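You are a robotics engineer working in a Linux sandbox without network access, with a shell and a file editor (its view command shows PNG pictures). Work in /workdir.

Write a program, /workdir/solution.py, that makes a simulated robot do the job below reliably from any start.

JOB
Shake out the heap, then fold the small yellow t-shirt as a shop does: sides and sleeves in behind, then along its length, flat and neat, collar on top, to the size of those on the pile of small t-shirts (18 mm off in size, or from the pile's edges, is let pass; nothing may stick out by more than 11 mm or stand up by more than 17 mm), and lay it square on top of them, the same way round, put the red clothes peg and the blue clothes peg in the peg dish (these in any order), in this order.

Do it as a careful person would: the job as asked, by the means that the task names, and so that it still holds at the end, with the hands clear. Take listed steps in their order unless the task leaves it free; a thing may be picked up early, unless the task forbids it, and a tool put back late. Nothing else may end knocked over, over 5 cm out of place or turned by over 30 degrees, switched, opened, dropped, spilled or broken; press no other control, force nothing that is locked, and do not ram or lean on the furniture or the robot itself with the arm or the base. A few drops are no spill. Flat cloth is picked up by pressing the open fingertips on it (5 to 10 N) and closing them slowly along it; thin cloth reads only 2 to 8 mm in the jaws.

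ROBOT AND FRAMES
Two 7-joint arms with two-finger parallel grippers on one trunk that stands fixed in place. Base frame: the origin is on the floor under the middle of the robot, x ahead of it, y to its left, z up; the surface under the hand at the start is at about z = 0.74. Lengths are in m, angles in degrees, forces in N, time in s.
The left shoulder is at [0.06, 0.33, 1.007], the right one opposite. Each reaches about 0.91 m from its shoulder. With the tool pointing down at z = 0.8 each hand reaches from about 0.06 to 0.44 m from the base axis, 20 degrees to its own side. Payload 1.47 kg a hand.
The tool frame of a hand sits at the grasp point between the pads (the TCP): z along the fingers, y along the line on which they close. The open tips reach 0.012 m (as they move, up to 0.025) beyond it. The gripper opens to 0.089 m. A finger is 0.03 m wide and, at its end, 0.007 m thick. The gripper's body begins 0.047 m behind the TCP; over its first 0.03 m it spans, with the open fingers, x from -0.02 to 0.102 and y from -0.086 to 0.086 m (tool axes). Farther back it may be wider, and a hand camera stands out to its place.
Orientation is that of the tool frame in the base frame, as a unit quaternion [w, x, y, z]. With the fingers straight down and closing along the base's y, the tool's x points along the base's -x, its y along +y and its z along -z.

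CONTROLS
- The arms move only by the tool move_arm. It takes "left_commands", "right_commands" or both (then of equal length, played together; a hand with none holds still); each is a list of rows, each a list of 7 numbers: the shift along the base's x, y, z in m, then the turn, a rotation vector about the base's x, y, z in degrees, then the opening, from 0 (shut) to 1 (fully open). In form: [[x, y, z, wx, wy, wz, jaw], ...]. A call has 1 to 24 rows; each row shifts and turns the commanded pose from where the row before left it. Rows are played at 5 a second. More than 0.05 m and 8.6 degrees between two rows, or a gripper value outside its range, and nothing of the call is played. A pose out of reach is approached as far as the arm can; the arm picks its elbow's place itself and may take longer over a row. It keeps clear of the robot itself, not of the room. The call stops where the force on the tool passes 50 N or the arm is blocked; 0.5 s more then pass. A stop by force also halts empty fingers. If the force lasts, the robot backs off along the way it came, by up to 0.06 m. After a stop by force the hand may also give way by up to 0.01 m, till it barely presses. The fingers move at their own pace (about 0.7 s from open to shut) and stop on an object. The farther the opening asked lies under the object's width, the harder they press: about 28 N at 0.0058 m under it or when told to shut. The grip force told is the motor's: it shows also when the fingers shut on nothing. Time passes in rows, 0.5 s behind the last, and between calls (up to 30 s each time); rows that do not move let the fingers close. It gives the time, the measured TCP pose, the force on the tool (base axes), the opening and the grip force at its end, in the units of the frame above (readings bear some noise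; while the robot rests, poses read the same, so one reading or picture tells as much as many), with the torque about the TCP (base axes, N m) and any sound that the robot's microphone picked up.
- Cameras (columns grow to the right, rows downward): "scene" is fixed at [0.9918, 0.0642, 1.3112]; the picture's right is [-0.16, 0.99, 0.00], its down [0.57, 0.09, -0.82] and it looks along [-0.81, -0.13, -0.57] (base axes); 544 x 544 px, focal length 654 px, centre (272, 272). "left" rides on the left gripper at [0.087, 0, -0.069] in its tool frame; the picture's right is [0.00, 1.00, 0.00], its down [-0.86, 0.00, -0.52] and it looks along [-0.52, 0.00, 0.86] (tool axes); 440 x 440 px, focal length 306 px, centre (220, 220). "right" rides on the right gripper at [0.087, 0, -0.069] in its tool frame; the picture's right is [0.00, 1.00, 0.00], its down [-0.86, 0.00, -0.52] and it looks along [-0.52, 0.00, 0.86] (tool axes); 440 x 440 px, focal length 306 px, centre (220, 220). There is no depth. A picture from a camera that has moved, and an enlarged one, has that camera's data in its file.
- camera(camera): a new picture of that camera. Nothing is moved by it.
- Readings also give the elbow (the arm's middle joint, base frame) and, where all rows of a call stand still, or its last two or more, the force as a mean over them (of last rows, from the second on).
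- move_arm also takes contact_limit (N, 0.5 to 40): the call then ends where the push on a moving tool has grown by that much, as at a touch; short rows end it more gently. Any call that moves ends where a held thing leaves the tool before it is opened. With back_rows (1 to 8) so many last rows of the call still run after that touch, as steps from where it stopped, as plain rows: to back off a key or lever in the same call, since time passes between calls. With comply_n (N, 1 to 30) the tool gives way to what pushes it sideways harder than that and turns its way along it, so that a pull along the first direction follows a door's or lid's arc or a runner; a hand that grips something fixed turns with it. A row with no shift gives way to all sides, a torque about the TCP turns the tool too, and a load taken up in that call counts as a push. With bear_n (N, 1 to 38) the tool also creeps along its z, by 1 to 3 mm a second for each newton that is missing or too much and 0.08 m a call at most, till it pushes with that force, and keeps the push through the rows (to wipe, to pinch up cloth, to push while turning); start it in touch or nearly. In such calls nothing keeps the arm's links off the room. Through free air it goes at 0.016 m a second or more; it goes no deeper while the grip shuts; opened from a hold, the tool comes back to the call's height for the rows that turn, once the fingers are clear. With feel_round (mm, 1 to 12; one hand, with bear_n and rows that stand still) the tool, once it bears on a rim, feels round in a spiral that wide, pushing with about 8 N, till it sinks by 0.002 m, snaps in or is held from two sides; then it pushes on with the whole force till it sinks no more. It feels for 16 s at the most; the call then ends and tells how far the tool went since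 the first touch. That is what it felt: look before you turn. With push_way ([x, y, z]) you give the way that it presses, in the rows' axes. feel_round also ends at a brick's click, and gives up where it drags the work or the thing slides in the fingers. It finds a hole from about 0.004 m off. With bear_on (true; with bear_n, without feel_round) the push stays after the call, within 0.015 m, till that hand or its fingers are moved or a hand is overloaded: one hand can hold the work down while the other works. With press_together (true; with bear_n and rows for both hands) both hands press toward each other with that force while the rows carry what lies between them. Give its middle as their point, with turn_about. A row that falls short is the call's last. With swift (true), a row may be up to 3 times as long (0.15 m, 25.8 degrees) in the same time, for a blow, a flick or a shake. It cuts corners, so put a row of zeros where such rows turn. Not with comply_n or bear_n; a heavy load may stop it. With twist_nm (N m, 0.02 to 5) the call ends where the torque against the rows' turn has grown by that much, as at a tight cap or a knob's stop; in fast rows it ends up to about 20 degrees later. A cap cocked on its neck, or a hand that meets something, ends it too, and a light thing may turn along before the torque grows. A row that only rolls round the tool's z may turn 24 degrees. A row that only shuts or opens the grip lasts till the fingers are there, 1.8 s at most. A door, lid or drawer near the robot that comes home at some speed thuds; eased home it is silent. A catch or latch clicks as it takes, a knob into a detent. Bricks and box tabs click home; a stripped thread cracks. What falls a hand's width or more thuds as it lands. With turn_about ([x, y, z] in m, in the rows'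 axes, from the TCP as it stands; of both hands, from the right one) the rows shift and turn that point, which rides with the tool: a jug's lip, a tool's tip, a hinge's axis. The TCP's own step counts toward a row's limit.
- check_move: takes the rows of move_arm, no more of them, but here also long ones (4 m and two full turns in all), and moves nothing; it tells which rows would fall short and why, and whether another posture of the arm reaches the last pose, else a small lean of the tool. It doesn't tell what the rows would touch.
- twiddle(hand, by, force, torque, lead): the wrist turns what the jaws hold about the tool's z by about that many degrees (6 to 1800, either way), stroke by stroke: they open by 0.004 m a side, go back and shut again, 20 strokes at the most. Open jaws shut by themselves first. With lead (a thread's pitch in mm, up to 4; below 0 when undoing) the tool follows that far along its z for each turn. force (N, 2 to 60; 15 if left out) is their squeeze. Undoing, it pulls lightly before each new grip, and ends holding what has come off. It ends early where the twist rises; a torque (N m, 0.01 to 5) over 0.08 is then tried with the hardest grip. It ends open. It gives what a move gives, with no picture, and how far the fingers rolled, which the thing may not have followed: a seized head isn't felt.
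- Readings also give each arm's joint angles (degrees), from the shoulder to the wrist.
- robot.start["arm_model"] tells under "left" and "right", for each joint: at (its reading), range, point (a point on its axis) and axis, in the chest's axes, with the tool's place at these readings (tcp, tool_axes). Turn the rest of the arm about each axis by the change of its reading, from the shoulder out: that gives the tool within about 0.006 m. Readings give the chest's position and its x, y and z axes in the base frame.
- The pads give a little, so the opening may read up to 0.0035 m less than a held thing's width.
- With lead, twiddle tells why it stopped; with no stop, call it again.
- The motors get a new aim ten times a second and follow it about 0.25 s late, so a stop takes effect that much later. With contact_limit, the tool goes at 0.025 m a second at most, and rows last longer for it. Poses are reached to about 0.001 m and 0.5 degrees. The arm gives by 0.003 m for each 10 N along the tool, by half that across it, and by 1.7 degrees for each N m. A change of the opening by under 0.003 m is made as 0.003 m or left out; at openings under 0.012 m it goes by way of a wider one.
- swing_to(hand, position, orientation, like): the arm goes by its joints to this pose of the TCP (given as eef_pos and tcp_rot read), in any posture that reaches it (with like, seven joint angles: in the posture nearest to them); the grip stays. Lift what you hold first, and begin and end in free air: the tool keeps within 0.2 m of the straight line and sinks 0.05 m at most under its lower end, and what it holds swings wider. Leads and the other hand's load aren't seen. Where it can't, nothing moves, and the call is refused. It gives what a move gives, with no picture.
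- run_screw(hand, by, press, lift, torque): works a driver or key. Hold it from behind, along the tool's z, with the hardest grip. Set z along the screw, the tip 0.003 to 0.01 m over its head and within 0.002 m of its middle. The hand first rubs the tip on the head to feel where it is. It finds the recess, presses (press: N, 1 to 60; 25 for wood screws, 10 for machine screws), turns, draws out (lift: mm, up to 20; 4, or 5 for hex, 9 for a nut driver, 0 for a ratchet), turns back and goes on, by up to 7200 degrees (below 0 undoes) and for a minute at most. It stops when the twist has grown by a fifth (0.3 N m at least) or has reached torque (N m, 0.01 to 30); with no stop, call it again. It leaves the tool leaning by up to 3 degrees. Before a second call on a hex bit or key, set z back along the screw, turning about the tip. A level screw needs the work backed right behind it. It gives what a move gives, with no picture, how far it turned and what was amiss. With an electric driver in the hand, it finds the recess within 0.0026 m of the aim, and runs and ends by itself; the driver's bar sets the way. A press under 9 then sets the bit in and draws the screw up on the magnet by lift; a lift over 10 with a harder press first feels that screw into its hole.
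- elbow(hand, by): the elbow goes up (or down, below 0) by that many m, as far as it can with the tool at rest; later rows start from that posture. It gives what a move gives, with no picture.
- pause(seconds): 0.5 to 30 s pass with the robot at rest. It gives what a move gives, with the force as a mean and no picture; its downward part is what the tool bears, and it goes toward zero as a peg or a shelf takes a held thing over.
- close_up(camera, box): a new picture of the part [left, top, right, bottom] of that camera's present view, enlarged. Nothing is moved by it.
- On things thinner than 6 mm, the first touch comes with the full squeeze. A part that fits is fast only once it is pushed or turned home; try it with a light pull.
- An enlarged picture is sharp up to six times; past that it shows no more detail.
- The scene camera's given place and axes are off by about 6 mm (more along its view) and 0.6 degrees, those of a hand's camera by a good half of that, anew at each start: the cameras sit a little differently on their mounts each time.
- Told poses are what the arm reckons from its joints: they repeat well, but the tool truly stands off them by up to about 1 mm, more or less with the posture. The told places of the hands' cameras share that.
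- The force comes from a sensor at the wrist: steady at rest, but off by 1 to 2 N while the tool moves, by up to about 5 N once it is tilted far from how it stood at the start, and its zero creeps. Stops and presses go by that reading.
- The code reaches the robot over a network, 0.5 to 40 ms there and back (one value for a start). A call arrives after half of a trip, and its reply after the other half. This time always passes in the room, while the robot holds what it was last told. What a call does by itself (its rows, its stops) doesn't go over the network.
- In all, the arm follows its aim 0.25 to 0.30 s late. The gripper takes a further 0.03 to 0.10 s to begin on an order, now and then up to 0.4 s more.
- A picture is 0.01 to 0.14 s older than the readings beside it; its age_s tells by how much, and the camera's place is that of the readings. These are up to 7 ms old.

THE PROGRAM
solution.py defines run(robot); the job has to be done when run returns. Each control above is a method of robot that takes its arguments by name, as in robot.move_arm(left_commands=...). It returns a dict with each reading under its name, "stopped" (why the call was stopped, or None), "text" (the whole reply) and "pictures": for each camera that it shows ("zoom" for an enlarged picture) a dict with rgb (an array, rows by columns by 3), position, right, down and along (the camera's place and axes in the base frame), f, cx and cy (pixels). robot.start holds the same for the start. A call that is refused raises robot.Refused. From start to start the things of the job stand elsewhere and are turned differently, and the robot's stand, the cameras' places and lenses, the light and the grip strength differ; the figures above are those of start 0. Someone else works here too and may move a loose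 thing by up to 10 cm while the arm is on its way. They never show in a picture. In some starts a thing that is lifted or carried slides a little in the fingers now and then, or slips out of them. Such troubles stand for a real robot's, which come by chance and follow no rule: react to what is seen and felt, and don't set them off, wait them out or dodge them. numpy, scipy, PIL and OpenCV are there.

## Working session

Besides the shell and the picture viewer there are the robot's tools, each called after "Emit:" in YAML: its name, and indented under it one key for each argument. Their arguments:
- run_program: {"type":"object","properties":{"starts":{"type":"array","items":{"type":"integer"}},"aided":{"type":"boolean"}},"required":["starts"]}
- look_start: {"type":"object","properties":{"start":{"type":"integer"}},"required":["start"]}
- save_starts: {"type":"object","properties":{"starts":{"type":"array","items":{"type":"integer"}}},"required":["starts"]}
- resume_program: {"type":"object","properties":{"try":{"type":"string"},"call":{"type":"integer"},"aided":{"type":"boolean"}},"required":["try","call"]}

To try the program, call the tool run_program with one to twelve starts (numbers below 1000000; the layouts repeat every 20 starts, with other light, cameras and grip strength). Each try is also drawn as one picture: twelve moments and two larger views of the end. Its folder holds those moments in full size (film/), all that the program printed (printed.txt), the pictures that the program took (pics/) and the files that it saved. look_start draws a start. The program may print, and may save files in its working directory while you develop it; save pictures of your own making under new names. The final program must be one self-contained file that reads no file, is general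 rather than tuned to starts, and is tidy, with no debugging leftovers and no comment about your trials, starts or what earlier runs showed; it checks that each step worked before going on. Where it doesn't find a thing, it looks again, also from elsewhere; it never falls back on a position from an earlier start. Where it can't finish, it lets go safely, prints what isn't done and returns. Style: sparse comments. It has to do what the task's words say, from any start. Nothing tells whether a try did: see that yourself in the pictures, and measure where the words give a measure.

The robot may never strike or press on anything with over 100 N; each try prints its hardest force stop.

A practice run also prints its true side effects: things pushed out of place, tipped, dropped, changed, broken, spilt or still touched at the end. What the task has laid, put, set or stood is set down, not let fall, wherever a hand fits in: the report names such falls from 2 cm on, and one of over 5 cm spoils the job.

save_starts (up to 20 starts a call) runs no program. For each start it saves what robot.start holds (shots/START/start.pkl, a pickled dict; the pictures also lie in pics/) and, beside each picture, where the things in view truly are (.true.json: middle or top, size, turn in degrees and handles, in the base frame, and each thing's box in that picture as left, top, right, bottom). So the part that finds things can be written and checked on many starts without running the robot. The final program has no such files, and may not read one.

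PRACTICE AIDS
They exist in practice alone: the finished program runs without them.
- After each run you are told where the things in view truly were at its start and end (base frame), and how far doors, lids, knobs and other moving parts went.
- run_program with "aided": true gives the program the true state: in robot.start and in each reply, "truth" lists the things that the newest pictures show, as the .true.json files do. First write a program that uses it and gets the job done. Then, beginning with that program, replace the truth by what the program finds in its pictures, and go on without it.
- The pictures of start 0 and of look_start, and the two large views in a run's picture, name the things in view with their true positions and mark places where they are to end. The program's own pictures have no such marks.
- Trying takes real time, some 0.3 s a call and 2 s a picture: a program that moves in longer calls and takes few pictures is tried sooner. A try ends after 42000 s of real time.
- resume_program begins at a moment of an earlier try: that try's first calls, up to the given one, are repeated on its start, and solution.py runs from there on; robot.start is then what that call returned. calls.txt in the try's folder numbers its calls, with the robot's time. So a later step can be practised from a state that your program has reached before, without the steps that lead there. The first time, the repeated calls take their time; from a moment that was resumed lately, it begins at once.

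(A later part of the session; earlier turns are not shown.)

View /workdir/w/a.png

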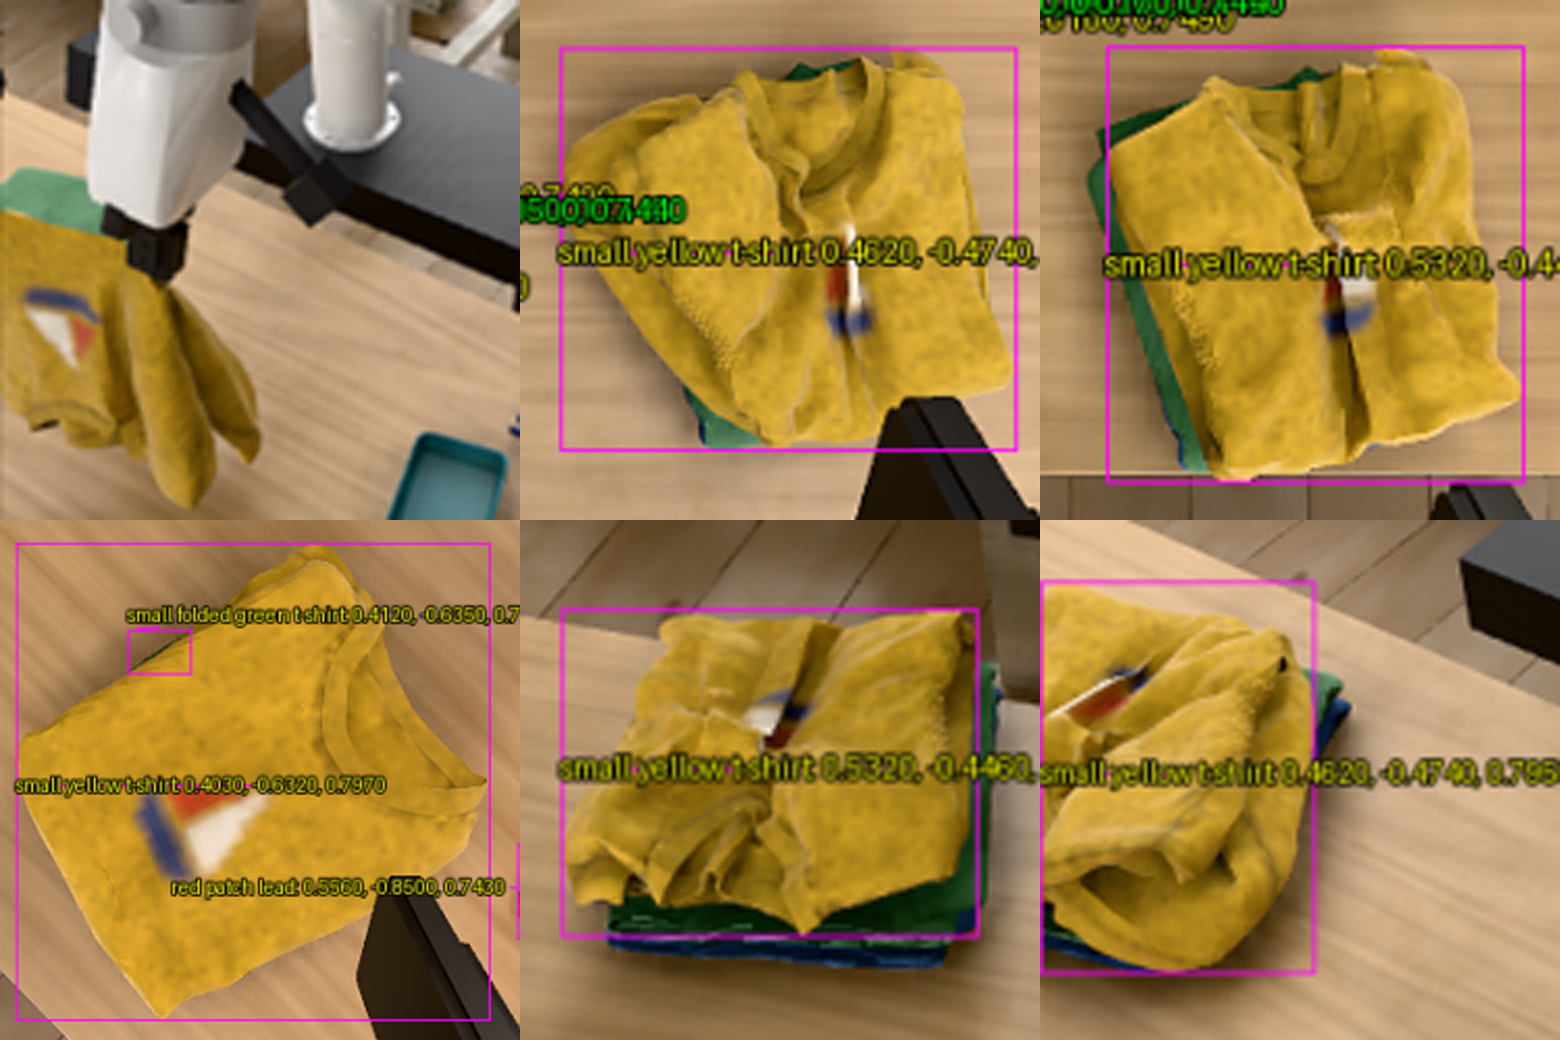

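```bash
cd /workdir; for r in 012 013 014 015 016 017; do echo "=== $r"; ls runs/${r}_start2; cut -c1-260 runs/${r}_start2/log.txt | sed 's/  */ /g' | head -60; done 2>/dev/null | head -220
```

```text
=== 012
calls.txt
film.png
log.txt
printed.txt
solution.py
#1 look start
 truth {'centre': [0.629, -0.204, 0.753], 'corners': [[0.765, -0.315, 0.748], [0.757, -0.116, 0.755], [0.508, -0.111, 0.759], [0.532, -0.309, 0.754]], 'top_z': 0.781, 'own_corners': [[0.688, -0.193, 0.754], [0.679, -0.157, 0.759], [0.691, -0.116, 0.757], [0.
clock 1798499496.6808474
#2 [145.8s/6] run l:[0.558 0.103 0.956] F[ 1.1 0.2 -0.3] w0.0888 J[ 10 17 -10 120 86 77 -136] 
 > stops so far: 1
box [0.488 0.744] [-0.344 -0.133] [0.256] [0.212]
#3 [148.0s/11] over.scoop r:[ 0.502 -0.215 0.86 ] F[-0.3 0. 0.1] w0.0504 J[-64 -11 82 157 -3 -10 111] 
 > stops so far: 1
#4 [150.2s/37] over.scoop r:[ 0.5 -0.214 0.779] F[0.2 0.1 0.4] w0.0504 J[-115 -26 130 156 -16 -28 128] 
 > stops so far: 1
#5 [157.5s/207] over.scoop r:[ 0.512 -0.214 0.768] F[-0.7 0.1 2.6] w0.008 J[-119 -28 134 152 -18 -28 130] 
 > stops so far: 1
#6 look scene
 truth {'centre': [0.627, -0.204, 0.752], 'corners': [[0.765, -0.315, 0.748], [0.757, -0.116, 0.755], [0.506, -0.113, 0.757], [0.529, -0.306, 0.754]], 'top_z': 0.781, 'own_corners': [[0.686, -0.194, 0.754], [0.679, -0.157, 0.759], [0.691, -0.116, 0.756], [0.
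#7 [160.9s/308] over r:[ 0.569 -0.641 0.779] F[0.7 0.9 1.6] w0.0071 J[-175 -77 104 100 -65 -73 176] 
 > right hand out of reach, approached as far as the arm can: row 13 (row 13: joint 1, 7 at its end (1 is at the shoulder); short by 0.025 m and 1.0 degrees)
 > stops so far: 1
#8 look left
 truth {'centre': [0.647, -0.585, 0.754], 'corners': [[0.82, -0.605, 0.747], [0.71, -0.439, 0.755], [0.52, -0.575, 0.768], [0.606, -0.721, 0.773]], 'top_z': 0.791, 'own_corners': [[0.688, -0.548, 0.754], [0.664, -0.513, 0.759], [0.653, -0.472, 0.756], [0.669
#9 [161.7s/332] over r:[ 0.569 -0.642 0.783] F[0.2 0.3 0. ] w0.0076 J[-176 -76 104 100 -65 -73 176] 
 > right hand out of reach, approached as far as the arm can: row 1 (row 1: joint 1, 7 at its end (1 is at the shoulder); short by 0.031 m and 2.0 degrees)
 > stops so far: 1
#10 look left
 truth {'centre': [0.648, -0.585, 0.754], 'corners': [[0.82, -0.605, 0.747], [0.71, -0.439, 0.755], [0.519, -0.575, 0.768], [0.607, -0.722, 0.775]], 'top_z': 0.79, 'own_corners': [[0.688, -0.548, 0.754], [0.664, -0.513, 0.759], [0.653, -0.473, 0.756], [0.669
#11 [164.9s/418] over r:[ 0.32 -0.619 0.853] F[ 0.3 0.2 -0.2] w0.0071 J[-175 -56 91 143 -86 -81 139] 
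 > right hand out of reach, approached as far as the arm can: row 13 (row 13: joint 1 at its end (1 is at the shoulder); short by 0.021 m and 4.0 degrees)
 > stops so far: 1
#12 [165.6s/438] over r:[ 0.319 -0.619 0.852] F[ 0.4 0.2 -0.1] w0.0172 J[-176 -58 91 143 -85 -84 139] 
 > right hand out of reach, approached as far as the arm can: row 1 (row 1: joint 1 at its end (1 is at the shoulder); short by 0.038 m and 4.0 degrees)
 > stops so far: 1
#13 [166.4s/456] over.stereo r:[ 0.322 -0.622 0.863] F[ 0.2 -0.1 0.1] w0.0483 J[-175 -47 92 142 -90 -74 133] 
 > right hand out of reach, approached as far as the arm can: row 1 (row 1: joint 1 at its end (1 is at the shoulder); short by 0.017 m and 9.0 degrees)
 > stops so far: 1
#14 look right
 truth {'centre': [0.428, -0.62, 0.785], 'corners': [[0.556, -0.532, 0.753], [0.314, -0.535, 0.79], [0.312, -0.708, 0.803], [0.555, -0.734, 0.751]], 'top_z': 0.831, 'own_corners': [[0.482, -0.617, 0.788], [0.483, -0.569, 0.78], [0.495, -0.534, 0.757], [0.47,
#15 [168.2s/472] over.stereo r:[ 0.333 -0.576 1.006] F[0.3 0.3 0.6] w0.0884 J[-144 -26 64 128 -121 -72 74] 
 > stops so far: 1
#16 look right
 truth {'centre': [0.428, -0.62, 0.785], 'corners': [[0.556, -0.532, 0.753], [0.314, -0.535, 0.79], [0.312, -0.708, 0.803], [0.555, -0.734, 0.751]], 'top_z': 0.831, 'own_corners': [[0.482, -0.617, 0.788], [0.483, -0.569, 0.78], [0.495, -0.534, 0.757], [0.47,
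{'name': 'small folded green t-shirt', 'centre': [0.372, -0.683, 0.771], 'size': [0.215, 0.244, 0.021], 'yaw': -128.0, 'tilt': 0, 'foot_top_z': [0.761, 0.781]}
=== 013
calls.txt
film.png
log.txt
printed.txt
solution.py
#1 look start
 truth {'centre': [0.629, -0.204, 0.753], 'corners': [[0.765, -0.315, 0.748], [0.757, -0.116, 0.755], [0.508, -0.111, 0.759], [0.532, -0.309, 0.754]], 'top_z': 0.781, 'own_corners': [[0.688, -0.193, 0.754], [0.679, -0.157, 0.759], [0.691, -0.116, 0.757], [0.
clock 1798500060.6025462
#2 [145.6s/5] run l:[0.559 0.103 0.958] F[ 1.2 -0.4 1.3] w0.0888 J[ 10 17 -10 120 86 78 -136] 
 > stops so far: 1
#3 [148.6s/12] hang.scoop r:[ 0.5 -0.214 0.859] F[ 0.2 0.1 -0.1] w0.0504 J[-63 -11 81 158 -2 -10 111] 
 > stops so far: 1
#4 [150.0s/22] hang.scoop r:[ 0.502 -0.214 0.779] F[-0.1 0. 0.3] w0.0504 J[-115 -26 130 155 -16 -27 128] 
 > stops so far: 1
#5 [157.4s/188] hang.scoop r:[ 0.511 -0.213 0.768] F[0.4 0. 2.6] w0.008 J[-119 -29 133 153 -18 -28 130] 
 > stops so far: 1
#6 [160.3s/250] hang r:[ 0.69 -0.205 1.092] F[ 0.4 -0.4 -0.8] w0.0071 J[-145 -34 139 58 24 86 88] 
 > stops so far: 1
#7 look scene
 truth {'centre': [0.695, -0.214, 0.944], 'corners': [[0.743, -0.262, 0.925], [0.746, -0.143, 0.813], [0.636, -0.152, 0.963], [0.675, -0.297, 0.957]], 'top_z': 1.091, 'own_corners': [[0.729, -0.204, 0.906], [0.7, -0.128, 0.868], [0.674, -0.231, 0.798], [0.73
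#8 [165.3s/397] hang r:[ 0.556 -0.659 1.086] F[ 0.2 0.1 -0.6] w0.0071 J[-175 -52 92 58 56 108 -137] 
 > right hand out of reach, approached as far as the arm can: row 21 (row 21: joint 1 at its end (1 is at the shoulder); short by 0.003 m and 1.0 degrees)
 > stops so far: 1
#9 look left
 truth {'centre': [0.562, -0.651, 0.936], 'corners': [[0.602, -0.571, 0.824], [0.532, -0.582, 1.04], [0.512, -0.722, 0.896], [0.607, -0.722, 0.95]], 'top_z': 1.083, 'own_corners': [[0.535, -0.651, 0.895], [0.537, -0.729, 0.86], [0.597, -0.665, 0.789], [0.527
#10 [169.5s/507] hang r:[ 0.307 -0.619 0.815] F[0.1 0.2 2.9] w0.0076 J[ 20 -28 -79 164 33 0 -176] 
 > stops so far: 1
#11 [171.9s/542] hang r:[ 0.272 -0.612 0.92 ] F[-0.1 -0.1 0.3] w0.0399 J[ -29 -38 -37 162 3 31 -145] 
 > stops so far: 1
#12 [173.6s/546] hang.stereo r:[ 0.333 -0.697 1.006] F[0.1 0. 0. ] w0.0888 J[-32 -16 -30 132 26 49 -77] 
 > stops so far: 1
#13 look right
 truth {'centre': [0.434, -0.643, 0.8], 'corners': [[0.574, -0.59, 0.756], [0.33, -0.537, 0.792], [0.309, -0.659, 0.807], [0.549, -0.738, 0.787]], 'top_z': 0.843, 'own_corners': [[0.455, -0.651, 0.789], [0.471, -0.745, 0.783], [0.567, -0.679, 0.764], [0.47, 
#14 [174.7s/550] hang.stereo r:[ 0.332 -0.575 1.006] F[ 0. -0.3 0.2] w0.0888 J[-37 -38 -15 152 20 46 -62] 
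 > stops so far: 1
#15 look right
 truth {'centre': [0.434, -0.643, 0.8], 'corners': [[0.574, -0.59, 0.756], [0.33, -0.537, 0.792], [0.309, -0.659, 0.807], [0.549, -0.738, 0.787]], 'top_z': 0.843, 'own_corners': [[0.455, -0.651, 0.789], [0.471, -0.745, 0.783], [0.567, -0.679, 0.764], [0.47, 
{'name': 'small folded green t-shirt', 'centre': [0.419, -0.643, 0.771], 'size': [0.215, 0.244, 0.021], 'yaw': -101.0, 'tilt': 0, 'foot_top_z': [0.761, 0.781]}
=== 014
calls.txt
film.png
log.txt
printed.txt
solution.py
#1 look start
 truth {'centre': [0.629, -0.204, 0.753], 'corners': [[0.765, -0.315, 0.748], [0.757, -0.116, 0.755], [0.508, -0.111, 0.759], [0.532, -0.309, 0.754]], 'top_z': 0.781, 'own_corners': [[0.688, -0.193, 0.754], [0.679, -0.157, 0.759], [0.691, -0.116, 0.757], [0.
clock 1798500823.7266247
#2 [145.6s/6] run l:[0.559 0.221 1.013] F[ 1. -0.1 0.5] w0.0888 J[ 6 9 -18 114 63 81 -122] 
 > stops so far: 1
box [0.488 0.744] [-0.344 -0.133] [0.256] [0.212]
#3 [147.7s/12] pull.pinch r:[ 0.512 -0.212 0.835] F[0.4 0.5 0. ] w0.0403 J[ -3 11 18 128 -6 42 106] 
 > stops so far: 1
#4 [148.8s/29] pull.pinch r:[ 0.514 -0.212 0.77 ] F[0.7 0.2 6.8] w0.0407 J[ -2 20 16 129 -10 32 108] 
 > stops so far: 1
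#5 [151.4s/85] pull.pinch r:[ 0.513 -0.212 0.773] F[0.5 0.5 1.6] w0.0048 J[ -2 19 16 129 -10 32 108] 
 > stops so far: 1
#6 [154.7s/161] pull.go r:[ 0.366 -0.371 0.776] F[0.9 0.1 1.2] w0.0048 J[-15 -6 8 162 2 24 91] 
 > stops so far: 1
#7 [156.3s/188] pull.release r:[ 0.335 -0.365 0.847] F[0.3 0.2 0.7] w0.0269 J[-13 -28 7 165 5 43 89] 
 > stops so far: 1
#8 [158.0s/191] pull.stereo r:[ 0.397 -0.408 0.966] F[-0.2 -0.1 0.3] w0.0888 J[ 4 -50 -23 167 -19 31 -3] 
 > stops so far: 1
#9 look right
 truth {'centre': [0.47, -0.37, 0.752], 'corners': [[0.605, -0.289, 0.756], [0.354, -0.276, 0.757], [0.365, -0.465, 0.753], [0.6, -0.489, 0.748]], 'top_z': 0.781, 'own_corners': [[0.53, -0.363, 0.754], [0.525, -0.325, 0.759], [0.54, -0.285, 0.756], [0.511, -
#10 [159.0s/194] pull.stereo r:[ 0.397 -0.287 0.965] F[0.3 0.5 0.3] w0.0888 J[ 12 -50 -4 169 -15 31 20] 
 > stops so far: 1
#11 look right
 truth {'centre': [0.47, -0.37, 0.752], 'corners': [[0.605, -0.289, 0.756], [0.354, -0.276, 0.757], [0.365, -0.465, 0.753], [0.6, -0.489, 0.748]], 'top_z': 0.781, 'own_corners': [[0.53, -0.363, 0.754], [0.525, -0.325, 0.759], [0.54, -0.285, 0.756], [0.511, -
box [0.352 0.608] [-0.464 -0.262] [0.255] [0.202]
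#12 [160.3s/198] turn.scoop r:[ 0.475 -0.266 0.849] F[-0.1 -0.4 0. ] w0.0504 J[ 1 13 24 125 -39 66 50] 
 > stops so far: 1
#13 [161.9s/209] turn.scoop r:[ 0.476 -0.282 0.779] F[0. 0.5 0.1] w0.0504 J[ 2 21 20 127 -48 59 57] 
 > stops so far: 1
#14 [164.0s/264] turn.scoop r:[ 0.475 -0.283 0.77 ] F[0. 0.1 4.8] w0.0084 J[ 2 22 20 127 -49 58 59] 
 > stops so far: 1
#15 look scene
 truth {'centre': [0.471, -0.369, 0.751], 'corners': [[0.596, -0.28, 0.759], [0.358, -0.272, 0.756], [0.366, -0.465, 0.755], [0.6, -0.489, 0.748]], 'top_z': 0.782, 'own_corners': [[0.531, -0.362, 0.753], [0.523, -0.32, 0.76], [0.537, -0.287, 0.757], [0.51, -
#16 [166.4s/328] turn r:[ 0.471 -0.471 0.938] F[ 0.1 0.1 -0.1] w0.0076 J[-20 -5 1 127 0 58 -19] 
 > stops so far: 1
#17 look scene
 truth {'centre': [0.469, -0.461, 0.824], 'corners': [[0.597, -0.494, 0.749], [0.621, -0.447, 0.749], [0.4, -0.399, 0.89], [0.361, -0.487, 0.755]], 'top_z': 0.944, 'own_corners': [[0.531, -0.479, 0.796], [0.521, -0.481, 0.892], [0.533, -0.456, 0.915], [0.513
#18 look left
 truth {'centre': [0.469, -0.461, 0.824], 'corners': [[0.597, -0.494, 0.749], [0.621, -0.447, 0.749], [0.399, -0.4, 0.89], [0.362, -0.487, 0.755]], 'top_z': 0.944, 'own_corners': [[0.531, -0.48, 0.796], [0.522, -0.481, 0.892], [0.533, -0.455, 0.915], [0.513,
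#19 [168.5s/385] turn r:[ 0.417 -0.659 0.928] F[0.1 0.8 0.4] w0.0076 J[-36 15 -15 104 19 76 -48] 
 > stops so far: 1
#20 look left
 truth {'centre': [0.436, -0.58, 0.831], 'corners': [[0.573, -0.511, 0.741], [0.352, -0.496, 0.771], [0.348, -0.617, 0.881], [0.536, -0.677, 0.875]], 'top_z': 0.935, 'own_corners': [[0.516, -0.54, 0.784], [0.466, -0.657, 0.879], [0.479, -0.667, 0.903], [0.5,
#21 [170.3s/443] turn r:[ 0.404 -0.734 0.815] F[-0.3 0.9 2.1] w0.0076 J[-50 44 -13 82 30 86 -62] 
 > stops so far: 1
#22 [172.0s/501] turn r:[ 0.399 -0.764 0.921] F[-0.1 0.1 0.7] w0.0399 J[-48 35 -16 77 23 91 -56] 
 > stops so far: 1
#23 [173.3s/507] turn.stereo r:[ 0.333 -0.695 1.005] F[0. 0. 0.1] w0.0888 J[-46 -14 -18 132 31 51 -81] 
 > stops so far: 1
#24 look right
 truth {'centre': [0.426, -0.62, 0.795], 'corners': [[0.557, -0.512, 0.754], [0.336, -0.518, 0.796], [0.317, -0.704, 0.82], [0.53, -0.724, 0.786]], 'top_z': 0.85, 'own_corners': [[0.51, -0.558, 0.794], [0.459, -0.71, 0.793], [0.469, -0.736, 0.8], [0.493, -0.
#25 [174.4s/513] turn.stereo r:[ 0.332 -0.576 1.006] F[ 0.3 0.4 -0.1] w0.0888 J[-45 -37 -8 151 26 48 -67] 
 > stops so far: 1
#26 look right
 truth {'centre': [0.426, -0.62, 0.795], 'corners': [[0.557, -0.512, 0.754], [0.336, -0.518, 0.796], [0.317, -0.704, 0.82], [0.53, -0.724, 0.786]], 'top_z': 0.85, 'own_corners': [[0.51, -0.558, 0.794], [0.459, -0.71, 0.793], [0.469, -0.736, 0.8], [0.493, -0.
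{'name': 'small folded green t-shirt', 'centre': [0.419, -0.643, 0.771], 'size': [0.215, 0.244, 0.021], 'yaw': -101.0, 'tilt': 0, 'foot_top_z': [0.761, 0.781]}
=== 015
calls.txt
film.png
log.txt
printed.txt
solution.py
#1 look start
 truth {'centre': [0.629, -0.204, 0.753], 'corners': [[0.765, -0.315, 0.748], [0.757, -0.116, 0.755], [0.508, -0.111, 0.759], [0.532, -0.309, 0.754]], 'top_z': 0.781, 'own_corners': [[0.688, -0.193, 0.754], [0.679, -0.157, 0.759], [0.691, -0.116, 0.757], [0.
clock 1798501635.3000236
#2 [146.8s/13] run l:[0.56 0.003 1.054] F[ 1.2 0.1 -0.3] w0.0888 J[ 15 14 -3 111 87 74 -123] 
 > stops so far: 1
#3 [149.4s/23] tow.pinch r:[ 0.515 -0.213 0.835] F[0.1 0.1 0. ] w0.0447 J[ -3 11 18 127 -6 42 106] 
 > stops so far: 1
#4 [150.6s/48] tow.pinch r:[ 0.517 -0.213 0.77 ] F[0.7 0.6 7. ] w0.0456 J[ -1 20 15 129 -10 32 108] 
 > stops so far: 1
#5 [153.2s/137] tow.pinch r:[ 0.515 -0.214 0.775] F[0.6 0.7 1.9] w0.0057 J[ -2 19 16 129 -9 33 108] 
 > stops so far: 1
#6 [158.1s/285] tow.go r:[ 0.674 -0.518 0.888] F[ 0. 0.1 -0.4] w0.0048 J[-31 40 20 76 -14 66 1] 
 > stops so far: 1
#7 look left
 truth {'centre': [0.689, -0.463, 0.78], 'corners': [[0.83, -0.374, 0.748], [0.628, -0.334, 0.758], [0.582, -0.542, 0.836], [0.765, -0.543, 0.835]], 'top_z': 0.881, 'own_corners': [[0.692, -0.417, 0.752], [0.656, -0.413, 0.757], [0.618, -0.394, 0.756], [0.68
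#8 [162.1s/417] tow.go r:[ 0.489 -0.737 0.89 ] F[ 0.4 0.3 -0.3] w0.0044 J[-52 28 11 93 -6 60 15] 
 > stops so far: 1
#9 look left
 truth {'centre': [0.563, -0.72, 0.785], 'corners': [[0.711, -0.758, 0.742], [0.643, -0.597, 0.754], [0.454, -0.706, 0.795], [0.528, -0.823, 0.833]], 'top_z': 0.882, 'own_corners': [[0.6, -0.695, 0.752], [0.607, -0.66, 0.769], [0.59, -0.624, 0.755], [0.581, 
#10 [164.2s/488] tow.go r:[ 0.348 -0.626 0.889] F[0.8 0.1 0.2] w0.0044 J[-51 -5 5 136 1 49 54] 
 > stops so far: 1
#11 look left
 truth {'centre': [0.429, -0.68, 0.803], 'corners': [[0.569, -0.664, 0.75], [0.361, -0.586, 0.802], [0.321, -0.717, 0.849], [0.468, -0.832, 0.744]], 'top_z': 0.882, 'own_corners': [[0.483, -0.703, 0.796], [0.515, -0.65, 0.802], [0.528, -0.659, 0.769], [0.472
{'name': 'small folded green t-shirt', 'centre': [0.397, -0.622, 0.771], 'size': [0.215, 0.244, 0.021], 'yaw': -116.0, 'tilt': 0, 'foot_top_z': [0.761, 0.781]}
#12 [165.6s/531] tow.go r:[ 0.33 -0.623 0.822] F[0.4 0.4 1.2] w0.0044 J[-51 1 4 143 0 36 53] 
 > stops so far: 1
#13 [167.3s/577] tow.release r:[ 0.299 -0.618 0.893] F[0.2 0.4 0.1] w0.0265 J[-52 -13 2 143 0 49 49] 
 > stops so far: 1
#14 [169.0s/585] tow.stereo r:[ 0.333 -0.696 1.006] F[-0.5 0.2 -0.2] w0.0888 J[-29 -17 -32 133 25 49 -76] 
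 > stops so far: 1
#15 look right
 truth {'centre': [0.423, -0.68, 0.791], 'corners': [[0.567, -0.658, 0.758], [0.366, -0.571, 0.808], [0.287, -0.705, 0.787], [0.47, -0.833, 0.744]], 'top_z': 0.823, 'own_corners': [[0.48, -0.702, 0.797], [0.509, -0.641, 0.799], [0.526, -0.656, 0.773], [0.468
#16 [170.0s/588] tow.stereo r:[ 0.332 -0.575 1.005] F[0. 0.1 0.1] w0.0888 J[-35 -39 -17 152 18 46 -60] 
 > stops so far: 1
#17 look right
 truth {'centre': [0.423, -0.68, 0.791], 'corners': [[0.567, -0.658, 0.758], [0.366, -0.571, 0.808], [0.287, -0.705, 0.787], [0.47, -0.833, 0.744]], 'top_z': 0.823, 'own_corners': [[0.48, -0.702, 0.797], [0.509, -0.641, 0.799], [0.526, -0.656, 0.773], [0.468
{'name': 'small folded green t-shirt', 'centre': [0.397, -0.622, 0.771], 'size': [0.215, 0.244, 0.021], 'yaw': -116.0, 'tilt': 0, 'foot_top_z': [0.761, 0.781]}
=== 016
calls.txt
film.png
log.txt
printed.txt
solution.py
#1 look start
 truth {'centre': [0.629, -0.204, 0.753], 'corners': [[0.765, -0.315, 0.748], [0.757, -0.116, 0.755], [0.508, -0.111, 0.759], [0.532, -0.309, 0.754]], 'top_z': 0.781, 'own_corners': [[0.688, -0.193, 0.754], [0.679, -0.157, 0.759], [0.691, -0.116, 0.757], [0.
clock 1798502613.1733935
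#2 [146.6s/9] run l:[0.559 0.053 1.057] F[ 1.2 -0.1 0. ] w0.0888 J[ 13 11 -6 112 79 76 -120] 
 > stops so far: 1
#3 [148.2s/14] slide r:[ 0.602 -0.211 0.867] F[ 0.8 -0.4 1.8] w0.0888 J[ 15 22 -3 106 2 52 8] 
 > stops so far: 1
#4 [150.3s/69] slide r:[ 0.597 -0.21 0.773] F[0.5 0.1 0.4] w0.0888 J[ 15 31 -3 109 2 40 9] 
 > stops so far: 1
#5 [151.9s/124] slide r:[ 0.597 -0.209 0.765] F[-0.2 0.1 1. ] w0.0888 J[ 15 32 -3 109 2 40 8] 
 > stops so far: 1
#6 [153.8s/183] slide r:[ 0.64 -0.25 0.761] F[0.3 0.4 3.1] w0.0888 J[ 19 38 -13 100 12 44 50] 
 > stops so far: 1
#7 look left
 truth {'centre': [0.665, -0.255, 0.752], 'corners': [[0.82, -0.261, 0.755], [0.641, -0.116, 0.758], [0.525, -0.274, 0.758], [0.705, -0.423, 0.748]], 'top_z': 0.787, 'own_corners': [[0.717, -0.284, 0.754], [0.734, -0.247, 0.759], [0.769, -0.222, 0.756], [0.7
#8 [157.4s/313] slide r:[ 0.672 -0.684 0.759] F[0.8 1.1 3.2] w0.0897 J[-27 65 -6 50 6 65 -23] 
 > stops so far: 1
#9 look left
 truth {'centre': [0.696, -0.668, 0.752], 'corners': [[0.833, -0.773, 0.748], [0.82, -0.575, 0.755], [0.591, -0.573, 0.759], [0.597, -0.77, 0.755]], 'top_z': 0.788, 'own_corners': [[0.755, -0.656, 0.753], [0.745, -0.618, 0.759], [0.756, -0.576, 0.756], [0.73
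#10 [158.7s/345] slide r:[ 0.672 -0.683 0.857] F[0. 0.3 1.3] w0.0888 J[-28 60 -6 44 6 76 -22] 
 > stops so far: 1
#11 [160.1s/349] stereo r:[ 0.58 -0.746 0.966] F[-1. -0.7 0.8] w0.0888 J[-48 23 6 95 28 41 -62] 
 > stops so far: 1
#12 look right
```

```bash
cd /workdir; cut -c1-420 runs/017_start2/log.txt | sed 's/  */ /g' | grep -v 'stops so far' | head -60; grep -n -A22 "def scoop" runs/014_start2/solution.py; tail -50 runs/017_start2/solution.py
```

```text
#1 look start
 truth {'centre': [0.629, -0.204, 0.753], 'corners': [[0.765, -0.315, 0.748], [0.757, -0.116, 0.755], [0.508, -0.111, 0.759], [0.532, -0.309, 0.754]], 'top_z': 0.781, 'own_corners': [[0.688, -0.193, 0.754], [0.679, -0.157, 0.759], [0.691, -0.116, 0.757], [0.667, -0.187, 0.751]], 'lies_open': 0.3, 'neck': [0.77, -0.222, 0.742]}
clock 1798503678.4407809
#2 [146.4s/10] run r:[ 0.498 -0.3 0.975] F[ 0.2 0.4 -0.1] w0.0443 J[ -4 -6 8 123 1 63 83] l:[ 0.5 -0.079 0.993] F[ 0. -0.1 -0.1] w0.0441 J[-92 -47 107 76 44 88 79] 
#3 [147.7s/14] flip.pinch l:[ 0.515 -0.142 0.836] F[ 0. -0.5 0.1] w0.0397 J[-98 -65 113 71 58 78 110] r:[ 0.515 -0.285 0.836] F[0.3 0.4 0.3] w0.0397 J[ -3 9 8 129 -2 42 97] 
#4 [148.9s/39] flip.pinch l:[ 0.517 -0.142 0.771] F[0.6 0.2 6.9] w0.0403 J[-98 -70 116 73 62 72 109] r:[ 0.519 -0.287 0.771] F[ 1.6 -0.4 8.2] w0.0407 J[ -2 18 7 132 -5 30 99] 
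#5 [151.4s/136] flip.pinch l:[ 0.515 -0.141 0.781] F[ 0.4 -0.2 -0.4] w0.0076 J[-97 -69 116 73 62 73 109] r:[ 0.515 -0.286 0.781] F[0.3 0.3 0.1] w0.0036 J[ -2 16 7 132 -4 32 98] 
#6 [154.4s/236] flip.<lambda>.carry l:[ 0.413 -0.142 1.039] F[ 0.2 -0.2 -0.6] w0.0076 J[-82 -47 100 72 47 96 119] r:[ 0.415 -0.286 1.038] F[ 0. 0.4 -0.3] w0.0036 J[ -2 -24 7 128 3 75 94] 
#7 look scene
 truth {'centre': [0.415, -0.206, 0.896], 'corners': [[0.459, -0.28, 0.85], [0.462, -0.101, 0.88], [0.403, -0.109, 0.861], [0.378, -0.32, 0.767]], 'top_z': 1.035, 'own_corners': [[0.425, -0.23, 0.821], [0.431, -0.128, 0.853], [0.43, -0.116, 0.818], [0.426, -0.204, 0.835]], 'lies_open': 0.09, 'neck': [0.4, -0.223, 0.745]}
#8 [157.7s/340] flip.<lambda>.carry l:[ 0.699 -0.137 0.781] F[-0.1 -0.6 1.3] w0.0071 J[-116 -78 122 56 74 47 98] r:[ 0.707 -0.285 0.782] F[-0.4 -0.2 0.6] w0.0036 J[ 0 47 5 79 -4 54 97] 
#9 [159.2s/383] flip.release l:[ 0.73 -0.135 0.849] F[ 0.7 -0.3 -1.5] w0.026 J[-126 -78 118 40 70 57 106] r:[ 0.738 -0.286 0.853] F[ 0. -0.3 -0.6] w0.0265 J[ 1 50 5 62 -4 68 96] 
#10 [161.4s/398] run l:[0.559 0.129 1.026] F[0.4 0.4 0.6] w0.0888 J[-102 -27 109 91 26 81 -16] 
#11 [163.0s/402] stereo r:[ 0.512 -0.273 0.967] F[-0.4 0.4 0.8] w0.0888 J[ 4 -20 4 150 -9 18 15] 
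#12 look right
 truth {'centre': [0.613, -0.209, 0.754], 'corners': [[0.714, -0.305, 0.75], [0.745, -0.119, 0.757], [0.473, -0.101, 0.745], [0.461, -0.321, 0.741]], 'top_z': 0.784, 'own_corners': [[0.562, -0.238, 0.744], [0.624, -0.125, 0.752], [0.574, -0.127, 0.741], [0.553, -0.206, 0.741]], 'lies_open': 0.35, 'neck': [0.45, -0.213, 0.742]}
#13 [164.0s/407] stereo r:[ 0.512 -0.154 0.965] F[ 0.4 -0.1 0.3] w0.0888 J[ 0 -13 23 142 -19 23 40] 
#14 look right
 truth {'centre': [0.613, -0.209, 0.754], 'corners': [[0.714, -0.305, 0.75], [0.745, -0.119, 0.757], [0.473, -0.101, 0.745], [0.461, -0.321, 0.741]], 'top_z': 0.784, 'own_corners': [[0.562, -0.238, 0.744], [0.624, -0.125, 0.752], [0.574, -0.127, 0.741], [0.553, -0.206, 0.741]], 'lies_open': 0.35, 'neck': [0.45, -0.213, 0.742]}
frame [ 0.594 -0.208] 177.3929217927668 0.3006429659936735 0.21055070254538674
#15 [166.5s/413] slide r:[ 0.593 -0.207 0.865] F[0.1 0.1 0.2] w0.0888 J[ 2 22 12 107 -6 52 -63] 
#16 [168.0s/429] slide r:[ 0.594 -0.208 0.762] F[0. 0.6 2. ] w0.0888 J[ 3 32 10 110 -9 39 -62] 
#17 [173.4s/552] slide r:[ 0.634 -0.228 0.76 ] F[-0.9 -0.5 3. ] w0.0888 J[ 33 41 -26 100 23 45 103] 
#18 [175.1s/575] slide r:[ 0.634 -0.228 0.823] F[0. 0. 0.] w0.0888 J[ 34 34 -29 99 20 52 106] 
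#19 [177.7s/580] stereo r:[ 0.566 -0.286 0.967] F[0.2 0.3 0.3] w0.0888 J[ 40 -11 -35 139 -24 20 24] 
#20 look right
 truth {'centre': [0.621, -0.228, 0.754], 'corners': [[0.77, -0.318, 0.747], [0.749, -0.1, 0.751], [0.496, -0.154, 0.755], [0.524, -0.345, 0.76]], 'top_z': 0.784, 'own_corners': [[0.658, -0.181, 0.744], [0.64, -0.307, 0.753], [0.677, -0.307, 0.741], [0.67, -0.218, 0.741]], 'lies_open': 0.33, 'neck': [0.772, -0.207, 0.742]}
#21 [179.4s/585] stereo r:[ 0.565 -0.171 0.965] F[-0.1 0. 0.2] w0.0888 J[ 41 -4 -23 133 -29 23 43] 
#22 look right
 truth {'centre': [0.621, -0.228, 0.754], 'corners': [[0.77, -0.318, 0.747], [0.749, -0.1, 0.751], [0.496, -0.154, 0.755], [0.524, -0.345, 0.76]], 'top_z': 0.784, 'own_corners': [[0.658, -0.181, 0.744], [0.64, -0.307, 0.753], [0.677, -0.307, 0.741], [0.67, -0.218, 0.741]], 'lies_open': 0.33, 'neck': [0.772, -0.207, 0.742]}
frame [ 0.627 -0.222] 7.54849952160996 0.27958056799413133 0.2113816624319691
#23 [180.5s/588] slide r:[ 0.548 -0.231 0.864] F[0.5 0.6 0.7] w0.0888 J[ 39 15 -29 119 10 49 15] 
#24 [182.0s/605] slide r:[ 0.547 -0.232 0.762] F[-0.3 0.3 3.5] w0.0888 J[ 35 26 -23 122 18 35 8] 
#25 [185.0s/684] slide r:[ 0.639 -0.679 0.762] F[0.7 0.9 2.9] w0.0888 J[-17 58 -23 67 23 59 -14] 
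#26 [186.7s/707] slide r:[ 0.639 -0.678 0.825] F[0.1 0.2 0.3] w0.0888 J[-16 52 -24 66 21 66 -13] 
#27 [187.9s/710] stereo r:[ 0.602 -0.735 0.965] F[ 0.5 0.8 -0.7] w0.0888 J[-32 26 -12 92 38 44 -65] 
#28 look right
 truth {'centre': [0.714, -0.672, 0.753], 'corners': [[0.871, -0.751, 0.746], [0.844, -0.538, 0.751], [0.603, -0.591, 0.757], [0.584, -0.777, 0.758]], 'top_z': 0.781, 'own_corners': [[0.762, -0.625, 0.744], [0.72, -0.757, 0.749], [0.758, -0.737, 0.741], [0.773, -0.66, 0.741]], 'lies_open': 0.34, 'neck': [0.873, -0.647, 0.742]}
#29 [189.6s/715] stereo r:[ 0.601 -0.621 0.968] F[ 0. -0.1 0.2] w0.0888 J[-22 12 -10 112 34 33 -56] 
#30 look right
 truth {'centre': [0.714, -0.672, 0.753], 'corners': [[0.871, -0.751, 0.746], [0.844, -0.538, 0.751], [0.603, -0.591, 0.757], [0.584, -0.777, 0.758]], 'top_z': 0.781, 'own_corners': [[0.762, -0.625, 0.744], [0.72, -0.757, 0.749], [0.758, -0.737, 0.741], [0.773, -0.66, 0.741]], 'lies_open': 0.34, 'neck': [0.873, -0.647, 0.742]}
frame [ 0.719 -0.667] 7.05957287517898 0.28494411569755246 0.2045059427109997
#31 [191.4s/719] over.pinch r:[ 0.59 -0.684 0.834] F[-0.1 0.1 -0.1] w0.0403 J[-13 44 -30 80 23 62 36] 
#32 [192.6s/734] over.pinch r:[ 0.59 -0.683 0.769] F[0.7 0.4 2.6] w0.0403 J[-14 50 -27 83 26 53 35] 
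#33 [195.9s/806] over.pinch r:[ 0.59 -0.682 0.781] F[0.2 0.2 0.2] w0.0044 J[-13 48 -28 83 25 55 35] 
#34 [199.3s/869] over.go r:[ 0.311 -0.62 0.821] F[ 0.9 -0.1 0.7] w0.0044 J[ 0 -2 -49 146 -3 36 53] 
#35 [201.0s/898] over.release r:[ 0.28 -0.615 0.892] F[0.2 0.1 0.3] w0.0265 J[ -5 -22 -46 146 -20 52 64] 
#36 [202.9s/903] over.stereo r:[ 0.333 -0.696 1.006] F[ 0.1 0.2 -0.1] w0.0888 J[ 20 -54 -69 131 -34 53 -32] 
#37 look right
 truth {'centre': [0.44, -0.637, 0.791], 'corners': [[0.585, -0.547, 0.748], [0.336, -0.536, 0.79], [0.311, -0.715, 0.799], [0.548, -0.758, 0.758]], 'top_z': 0.823, 'own_corners': [[0.508, -0.602, 0.786], [0.454, -0.706, 0.794], [0.503, -0.722, 0.783], [0.529, -0.642, 0.773]], 'lies_open': 0.31, 'neck': [0.562, -0.655, 0.742]}
#38 [203.9s/907] over.stereo r:[ 0.333 -0.575 1.006] F[-0.3 0. 0.2] w0.0888 J[ 6 -61 -51 151 -34 51 -20] 
#39 look right
 truth {'centre': [0.44, -0.637, 0.791], 'corners': [[0.585, -0.547, 0.748], [0.336, -0.536, 0.79], [0.311, -0.715, 0.799], [0.548, -0.758, 0.758]], 'top_z': 0.823, 'own_corners': [[0.508, -0.602, 0.786], [0.454, -0.706, 0.794], [0.503, -0.722, 0.783], [0.529, -0.642, 0.773]], 'lies_open': 0.31, 'neck': [0.562, -0.655, 0.742]}
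frame [ 0.423 -0.631] -2.7045553295344007 0.2545352017102993 0.19541217677070488
{'name': 'small folded green t-shirt', 'centre': [0.402, -0.638, 0.771], 'size': [0.215, 0.244, 0.021], 'yaw': -102.0, 'tilt': 0, 'foot_top_z': [0.761, 0.781]}
293:    def scoop(s, e, n, heading, roll=35, w=0.05, deep=0.026):
294-        a = s.a; r = np.radians(roll); R = tilt(angle(n), roll) * facing(heading)
295-        Z = lambda w: (w / 2 + 0.007) * np.sin(r) + 0.001
296-        N = lambda w, d=deep: at(e + d * n, Z(w))
297-        a.move({'right': [(N(w, 0.008) + 0.07 * UP, R, w / FULL)]}, 0.1)
298-        a.move({'right': [(N(w, 0.008) + 0.02 * UP, R), (N(w, 0.008) + 0.004 * UP, R), (N(w, 0.008), R), (N(w), R)]})
299-        t = np.r_[leftof(n), 0] * 0.0012
300-        a.move({'right': [(N(k) + t * (-1) ** i, R, j / FULL) for i, (k, j) in enumerate([(0.045, 0.038), (0.036, 0.025), (0.026, 0.012), (0.016, 0), (0.011, 0), (0.01, 0), (0.01, 0), (0.012, 0)])]})
301-    def pull(s, u, gap):
302-        a = s.a; v = leftof(u); A, B = s.box(u)
303-        f = (A[0] + 0.012) * u + B.mean() * v
304-        a.pinch({'right': (f, angle(u) - 90)}, lift=0.006)
305-        goal = s.pc + (0.215 + gap) * s.pv - 0.10 * s.pu; h = angle(s.pu) - 90
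306-        s.go([(at(goal + 0.06 * s.pu, 0.015), h), (at(goal, 0.012), h)])
307-        a.release(['right'], -s.pu)
308-        s.stereo(goal + 0.1 * s.pu + [0, 0.04])
309-    def turn(s, u):
310-        a = s.a; v = leftof(u); h = angle(u); A, B = s.box(u)
311-        e = A.mean() * u + B[1] * v
312-        s.scoop(e, -v, h); s.look('scene')
313-        def P(y, z, roll): p = at(e - y * v, z); return p, reaching('right', p, tilt(angle(-v), roll) * facing(h))
314-        a.move({'right': [P(0.035, 0.06, 30), P(0.09, 0.125, 20), P(0.2, 0.175, 0)]}, 0.035); s.look('scene'); s.look('left')
315-        u, v = s.pu, s.pv; h = angle(u); e = s.pc + 0.1075 * v
        s.robot = robot; s.a = Arms(robot); loglook(robot.start, 'start'); say('clock', time.time())
        s.pc = np.array([0.421, -0.639]); s.pu = way(-10); s.pv = leftof(s.pu)
    def look(s, cam='right'):
        r = s.robot.camera(camera=cam); loglook(r, cam); return r['pictures'][cam]
    def stereo(s, c, z=0.):
        R = facing(0, 31.3); cam = R.apply([0.087, 0, -0.069 - NIB])
        s.a.move({'right': [(at(c + [-0.03, -0.06], 0.33 + z) - cam, R, 1.)]}, 0.11); p = s.look()
        s.a.move({'right': [(at(c + [-0.03, 0.06], 0.33 + z) - cam, R, 1.)]}, 0.11); p = s.look()
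        s.blob = View(p, TABLE + 0.016 + z).shirt()
    def go(s, stops, step=0.03):
        s.a.move({'right': [(p, reaching('right', p, facing(h))) for p, h in stops]}, step)
    def slide(s, c, h, stops, force=3.5):
        a = s.a
        a.move({'right': [(at(c, 0.10), facing(h), 1.)]}, 0.1)
        a.move({'right': [(at(c, 0.05), facing(h)), (at(c, 0.015), facing(h)), (at(c, 0.002), facing(h)), (at(c, -0.003), facing(h))]})
        z = a.nib('right')[2] - TABLE
        a.move({'right': [(at(p, z), facing(t)) for p, t in stops]}, 0.045, bear_n=force)
        a.move({'right': [(a.nib('right') + 0.02 * UP,), (a.nib('right') + 0.065 * UP,)]})
    def over(s, c, u, L, H=0.09):
        a = s.a; pu = s.pu; h = angle(pu) - 90
        f = c - (L / 2 - 0.012) * u
        a.pinch({'right': (f, angle(u) - 90)}, 0.04, lift=0.015)
        Q = lambda x, z: (at(s.pc + x * pu, z), h)
        s.go([(at(f + 0.005 * pu, 0.05), h), (at(f + 0.008 * pu, H), h), Q(0.06, H), Q(-0.02, H), Q(-0.095, H - 0.005), Q(-0.112, 0.056)], 0.04)
        a.release(['right'], -pu)
        s.stereo(s.pc - 0.02 * pu, 0.04)
    def flip(s, f, u, L):
        a = s.a; v = leftof(u); pts = {'left': 0.072, 'right': -0.072}
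        a.pinch({h: (f + 0.012 * u + l * v, angle(u) + (90 if h == 'left' else -90)) for h, l in pts.items()}, lift=0.015)
        o = f - 0.06 * u
        go = lambda stops, step: a.carry({h: [at(o + x * u + l * v, z) for x, z in stops] for h, l in pts.items()}, step)
        go([(0.02, 0.10), (-0.03, 0.19), (-0.03, L + 0.02)], 0.045); s.look('scene')
        go([(0.02, L + 0.005), (0.11, L - 0.05), (0.2, 0.11), (L, 0.04), (L + 0.01, 0.018)], 0.04)
        a.release(HANDS, u)
        return o + (L / 2 + 0.01) * u

def run(robot):
    x = X(robot); a = x.a
    a.move({'right': [(np.array([0.5, -0.3, 0.95]), facing(-80), 0.5)], 'left': [(np.array([0.5, -0.08, 0.97]), facing(60), 0.5)]}, 0.1)
    c = x.flip(np.array([0.503, -0.214]), way(0), 0.255)
    a.move({'left': [(np.array([0.56, 0.0, 1.0]), facing(40)), (np.array([0.56, 0.13, 1.0]), facing(-20), 1.)]}, 0.1)
    x.stereo(c); c, u, L, W = frame(x.blob, 180)
    turn = wrap(angle(x.pu) - angle(u)); turn = turn if turn < 0 else turn - 360
    x.slide(c, 80, [(c + np.array([0.04, -0.02]) * k, 80 + turn * k) for k in (0.5, 1)])
    x.stereo(c + [0.04, -0.02]); c, u, L, W = frame(x.blob, angle(x.pu))
    d = angle(x.pu) - angle(u); goal = x.pc + (0.122 + 0.04 + 0.06) * x.pu
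    x.slide(c - (L / 2 - 0.06) * u, -10, [(goal + 0.03 * x.pu + 0.24 * x.pv, -10 + d), (goal + 0.015 * x.pu + 0.04 * x.pv, -10 + d), (goal, -10 + d)])
    x.stereo(goal + [0.03, 0]); c, u, L, W = frame(x.blob, angle(x.pu))
    x.over(c, u, L); frame(x.blob, angle(x.pu))
    say(TRUTH.get('small folded green t-shirt'))
```

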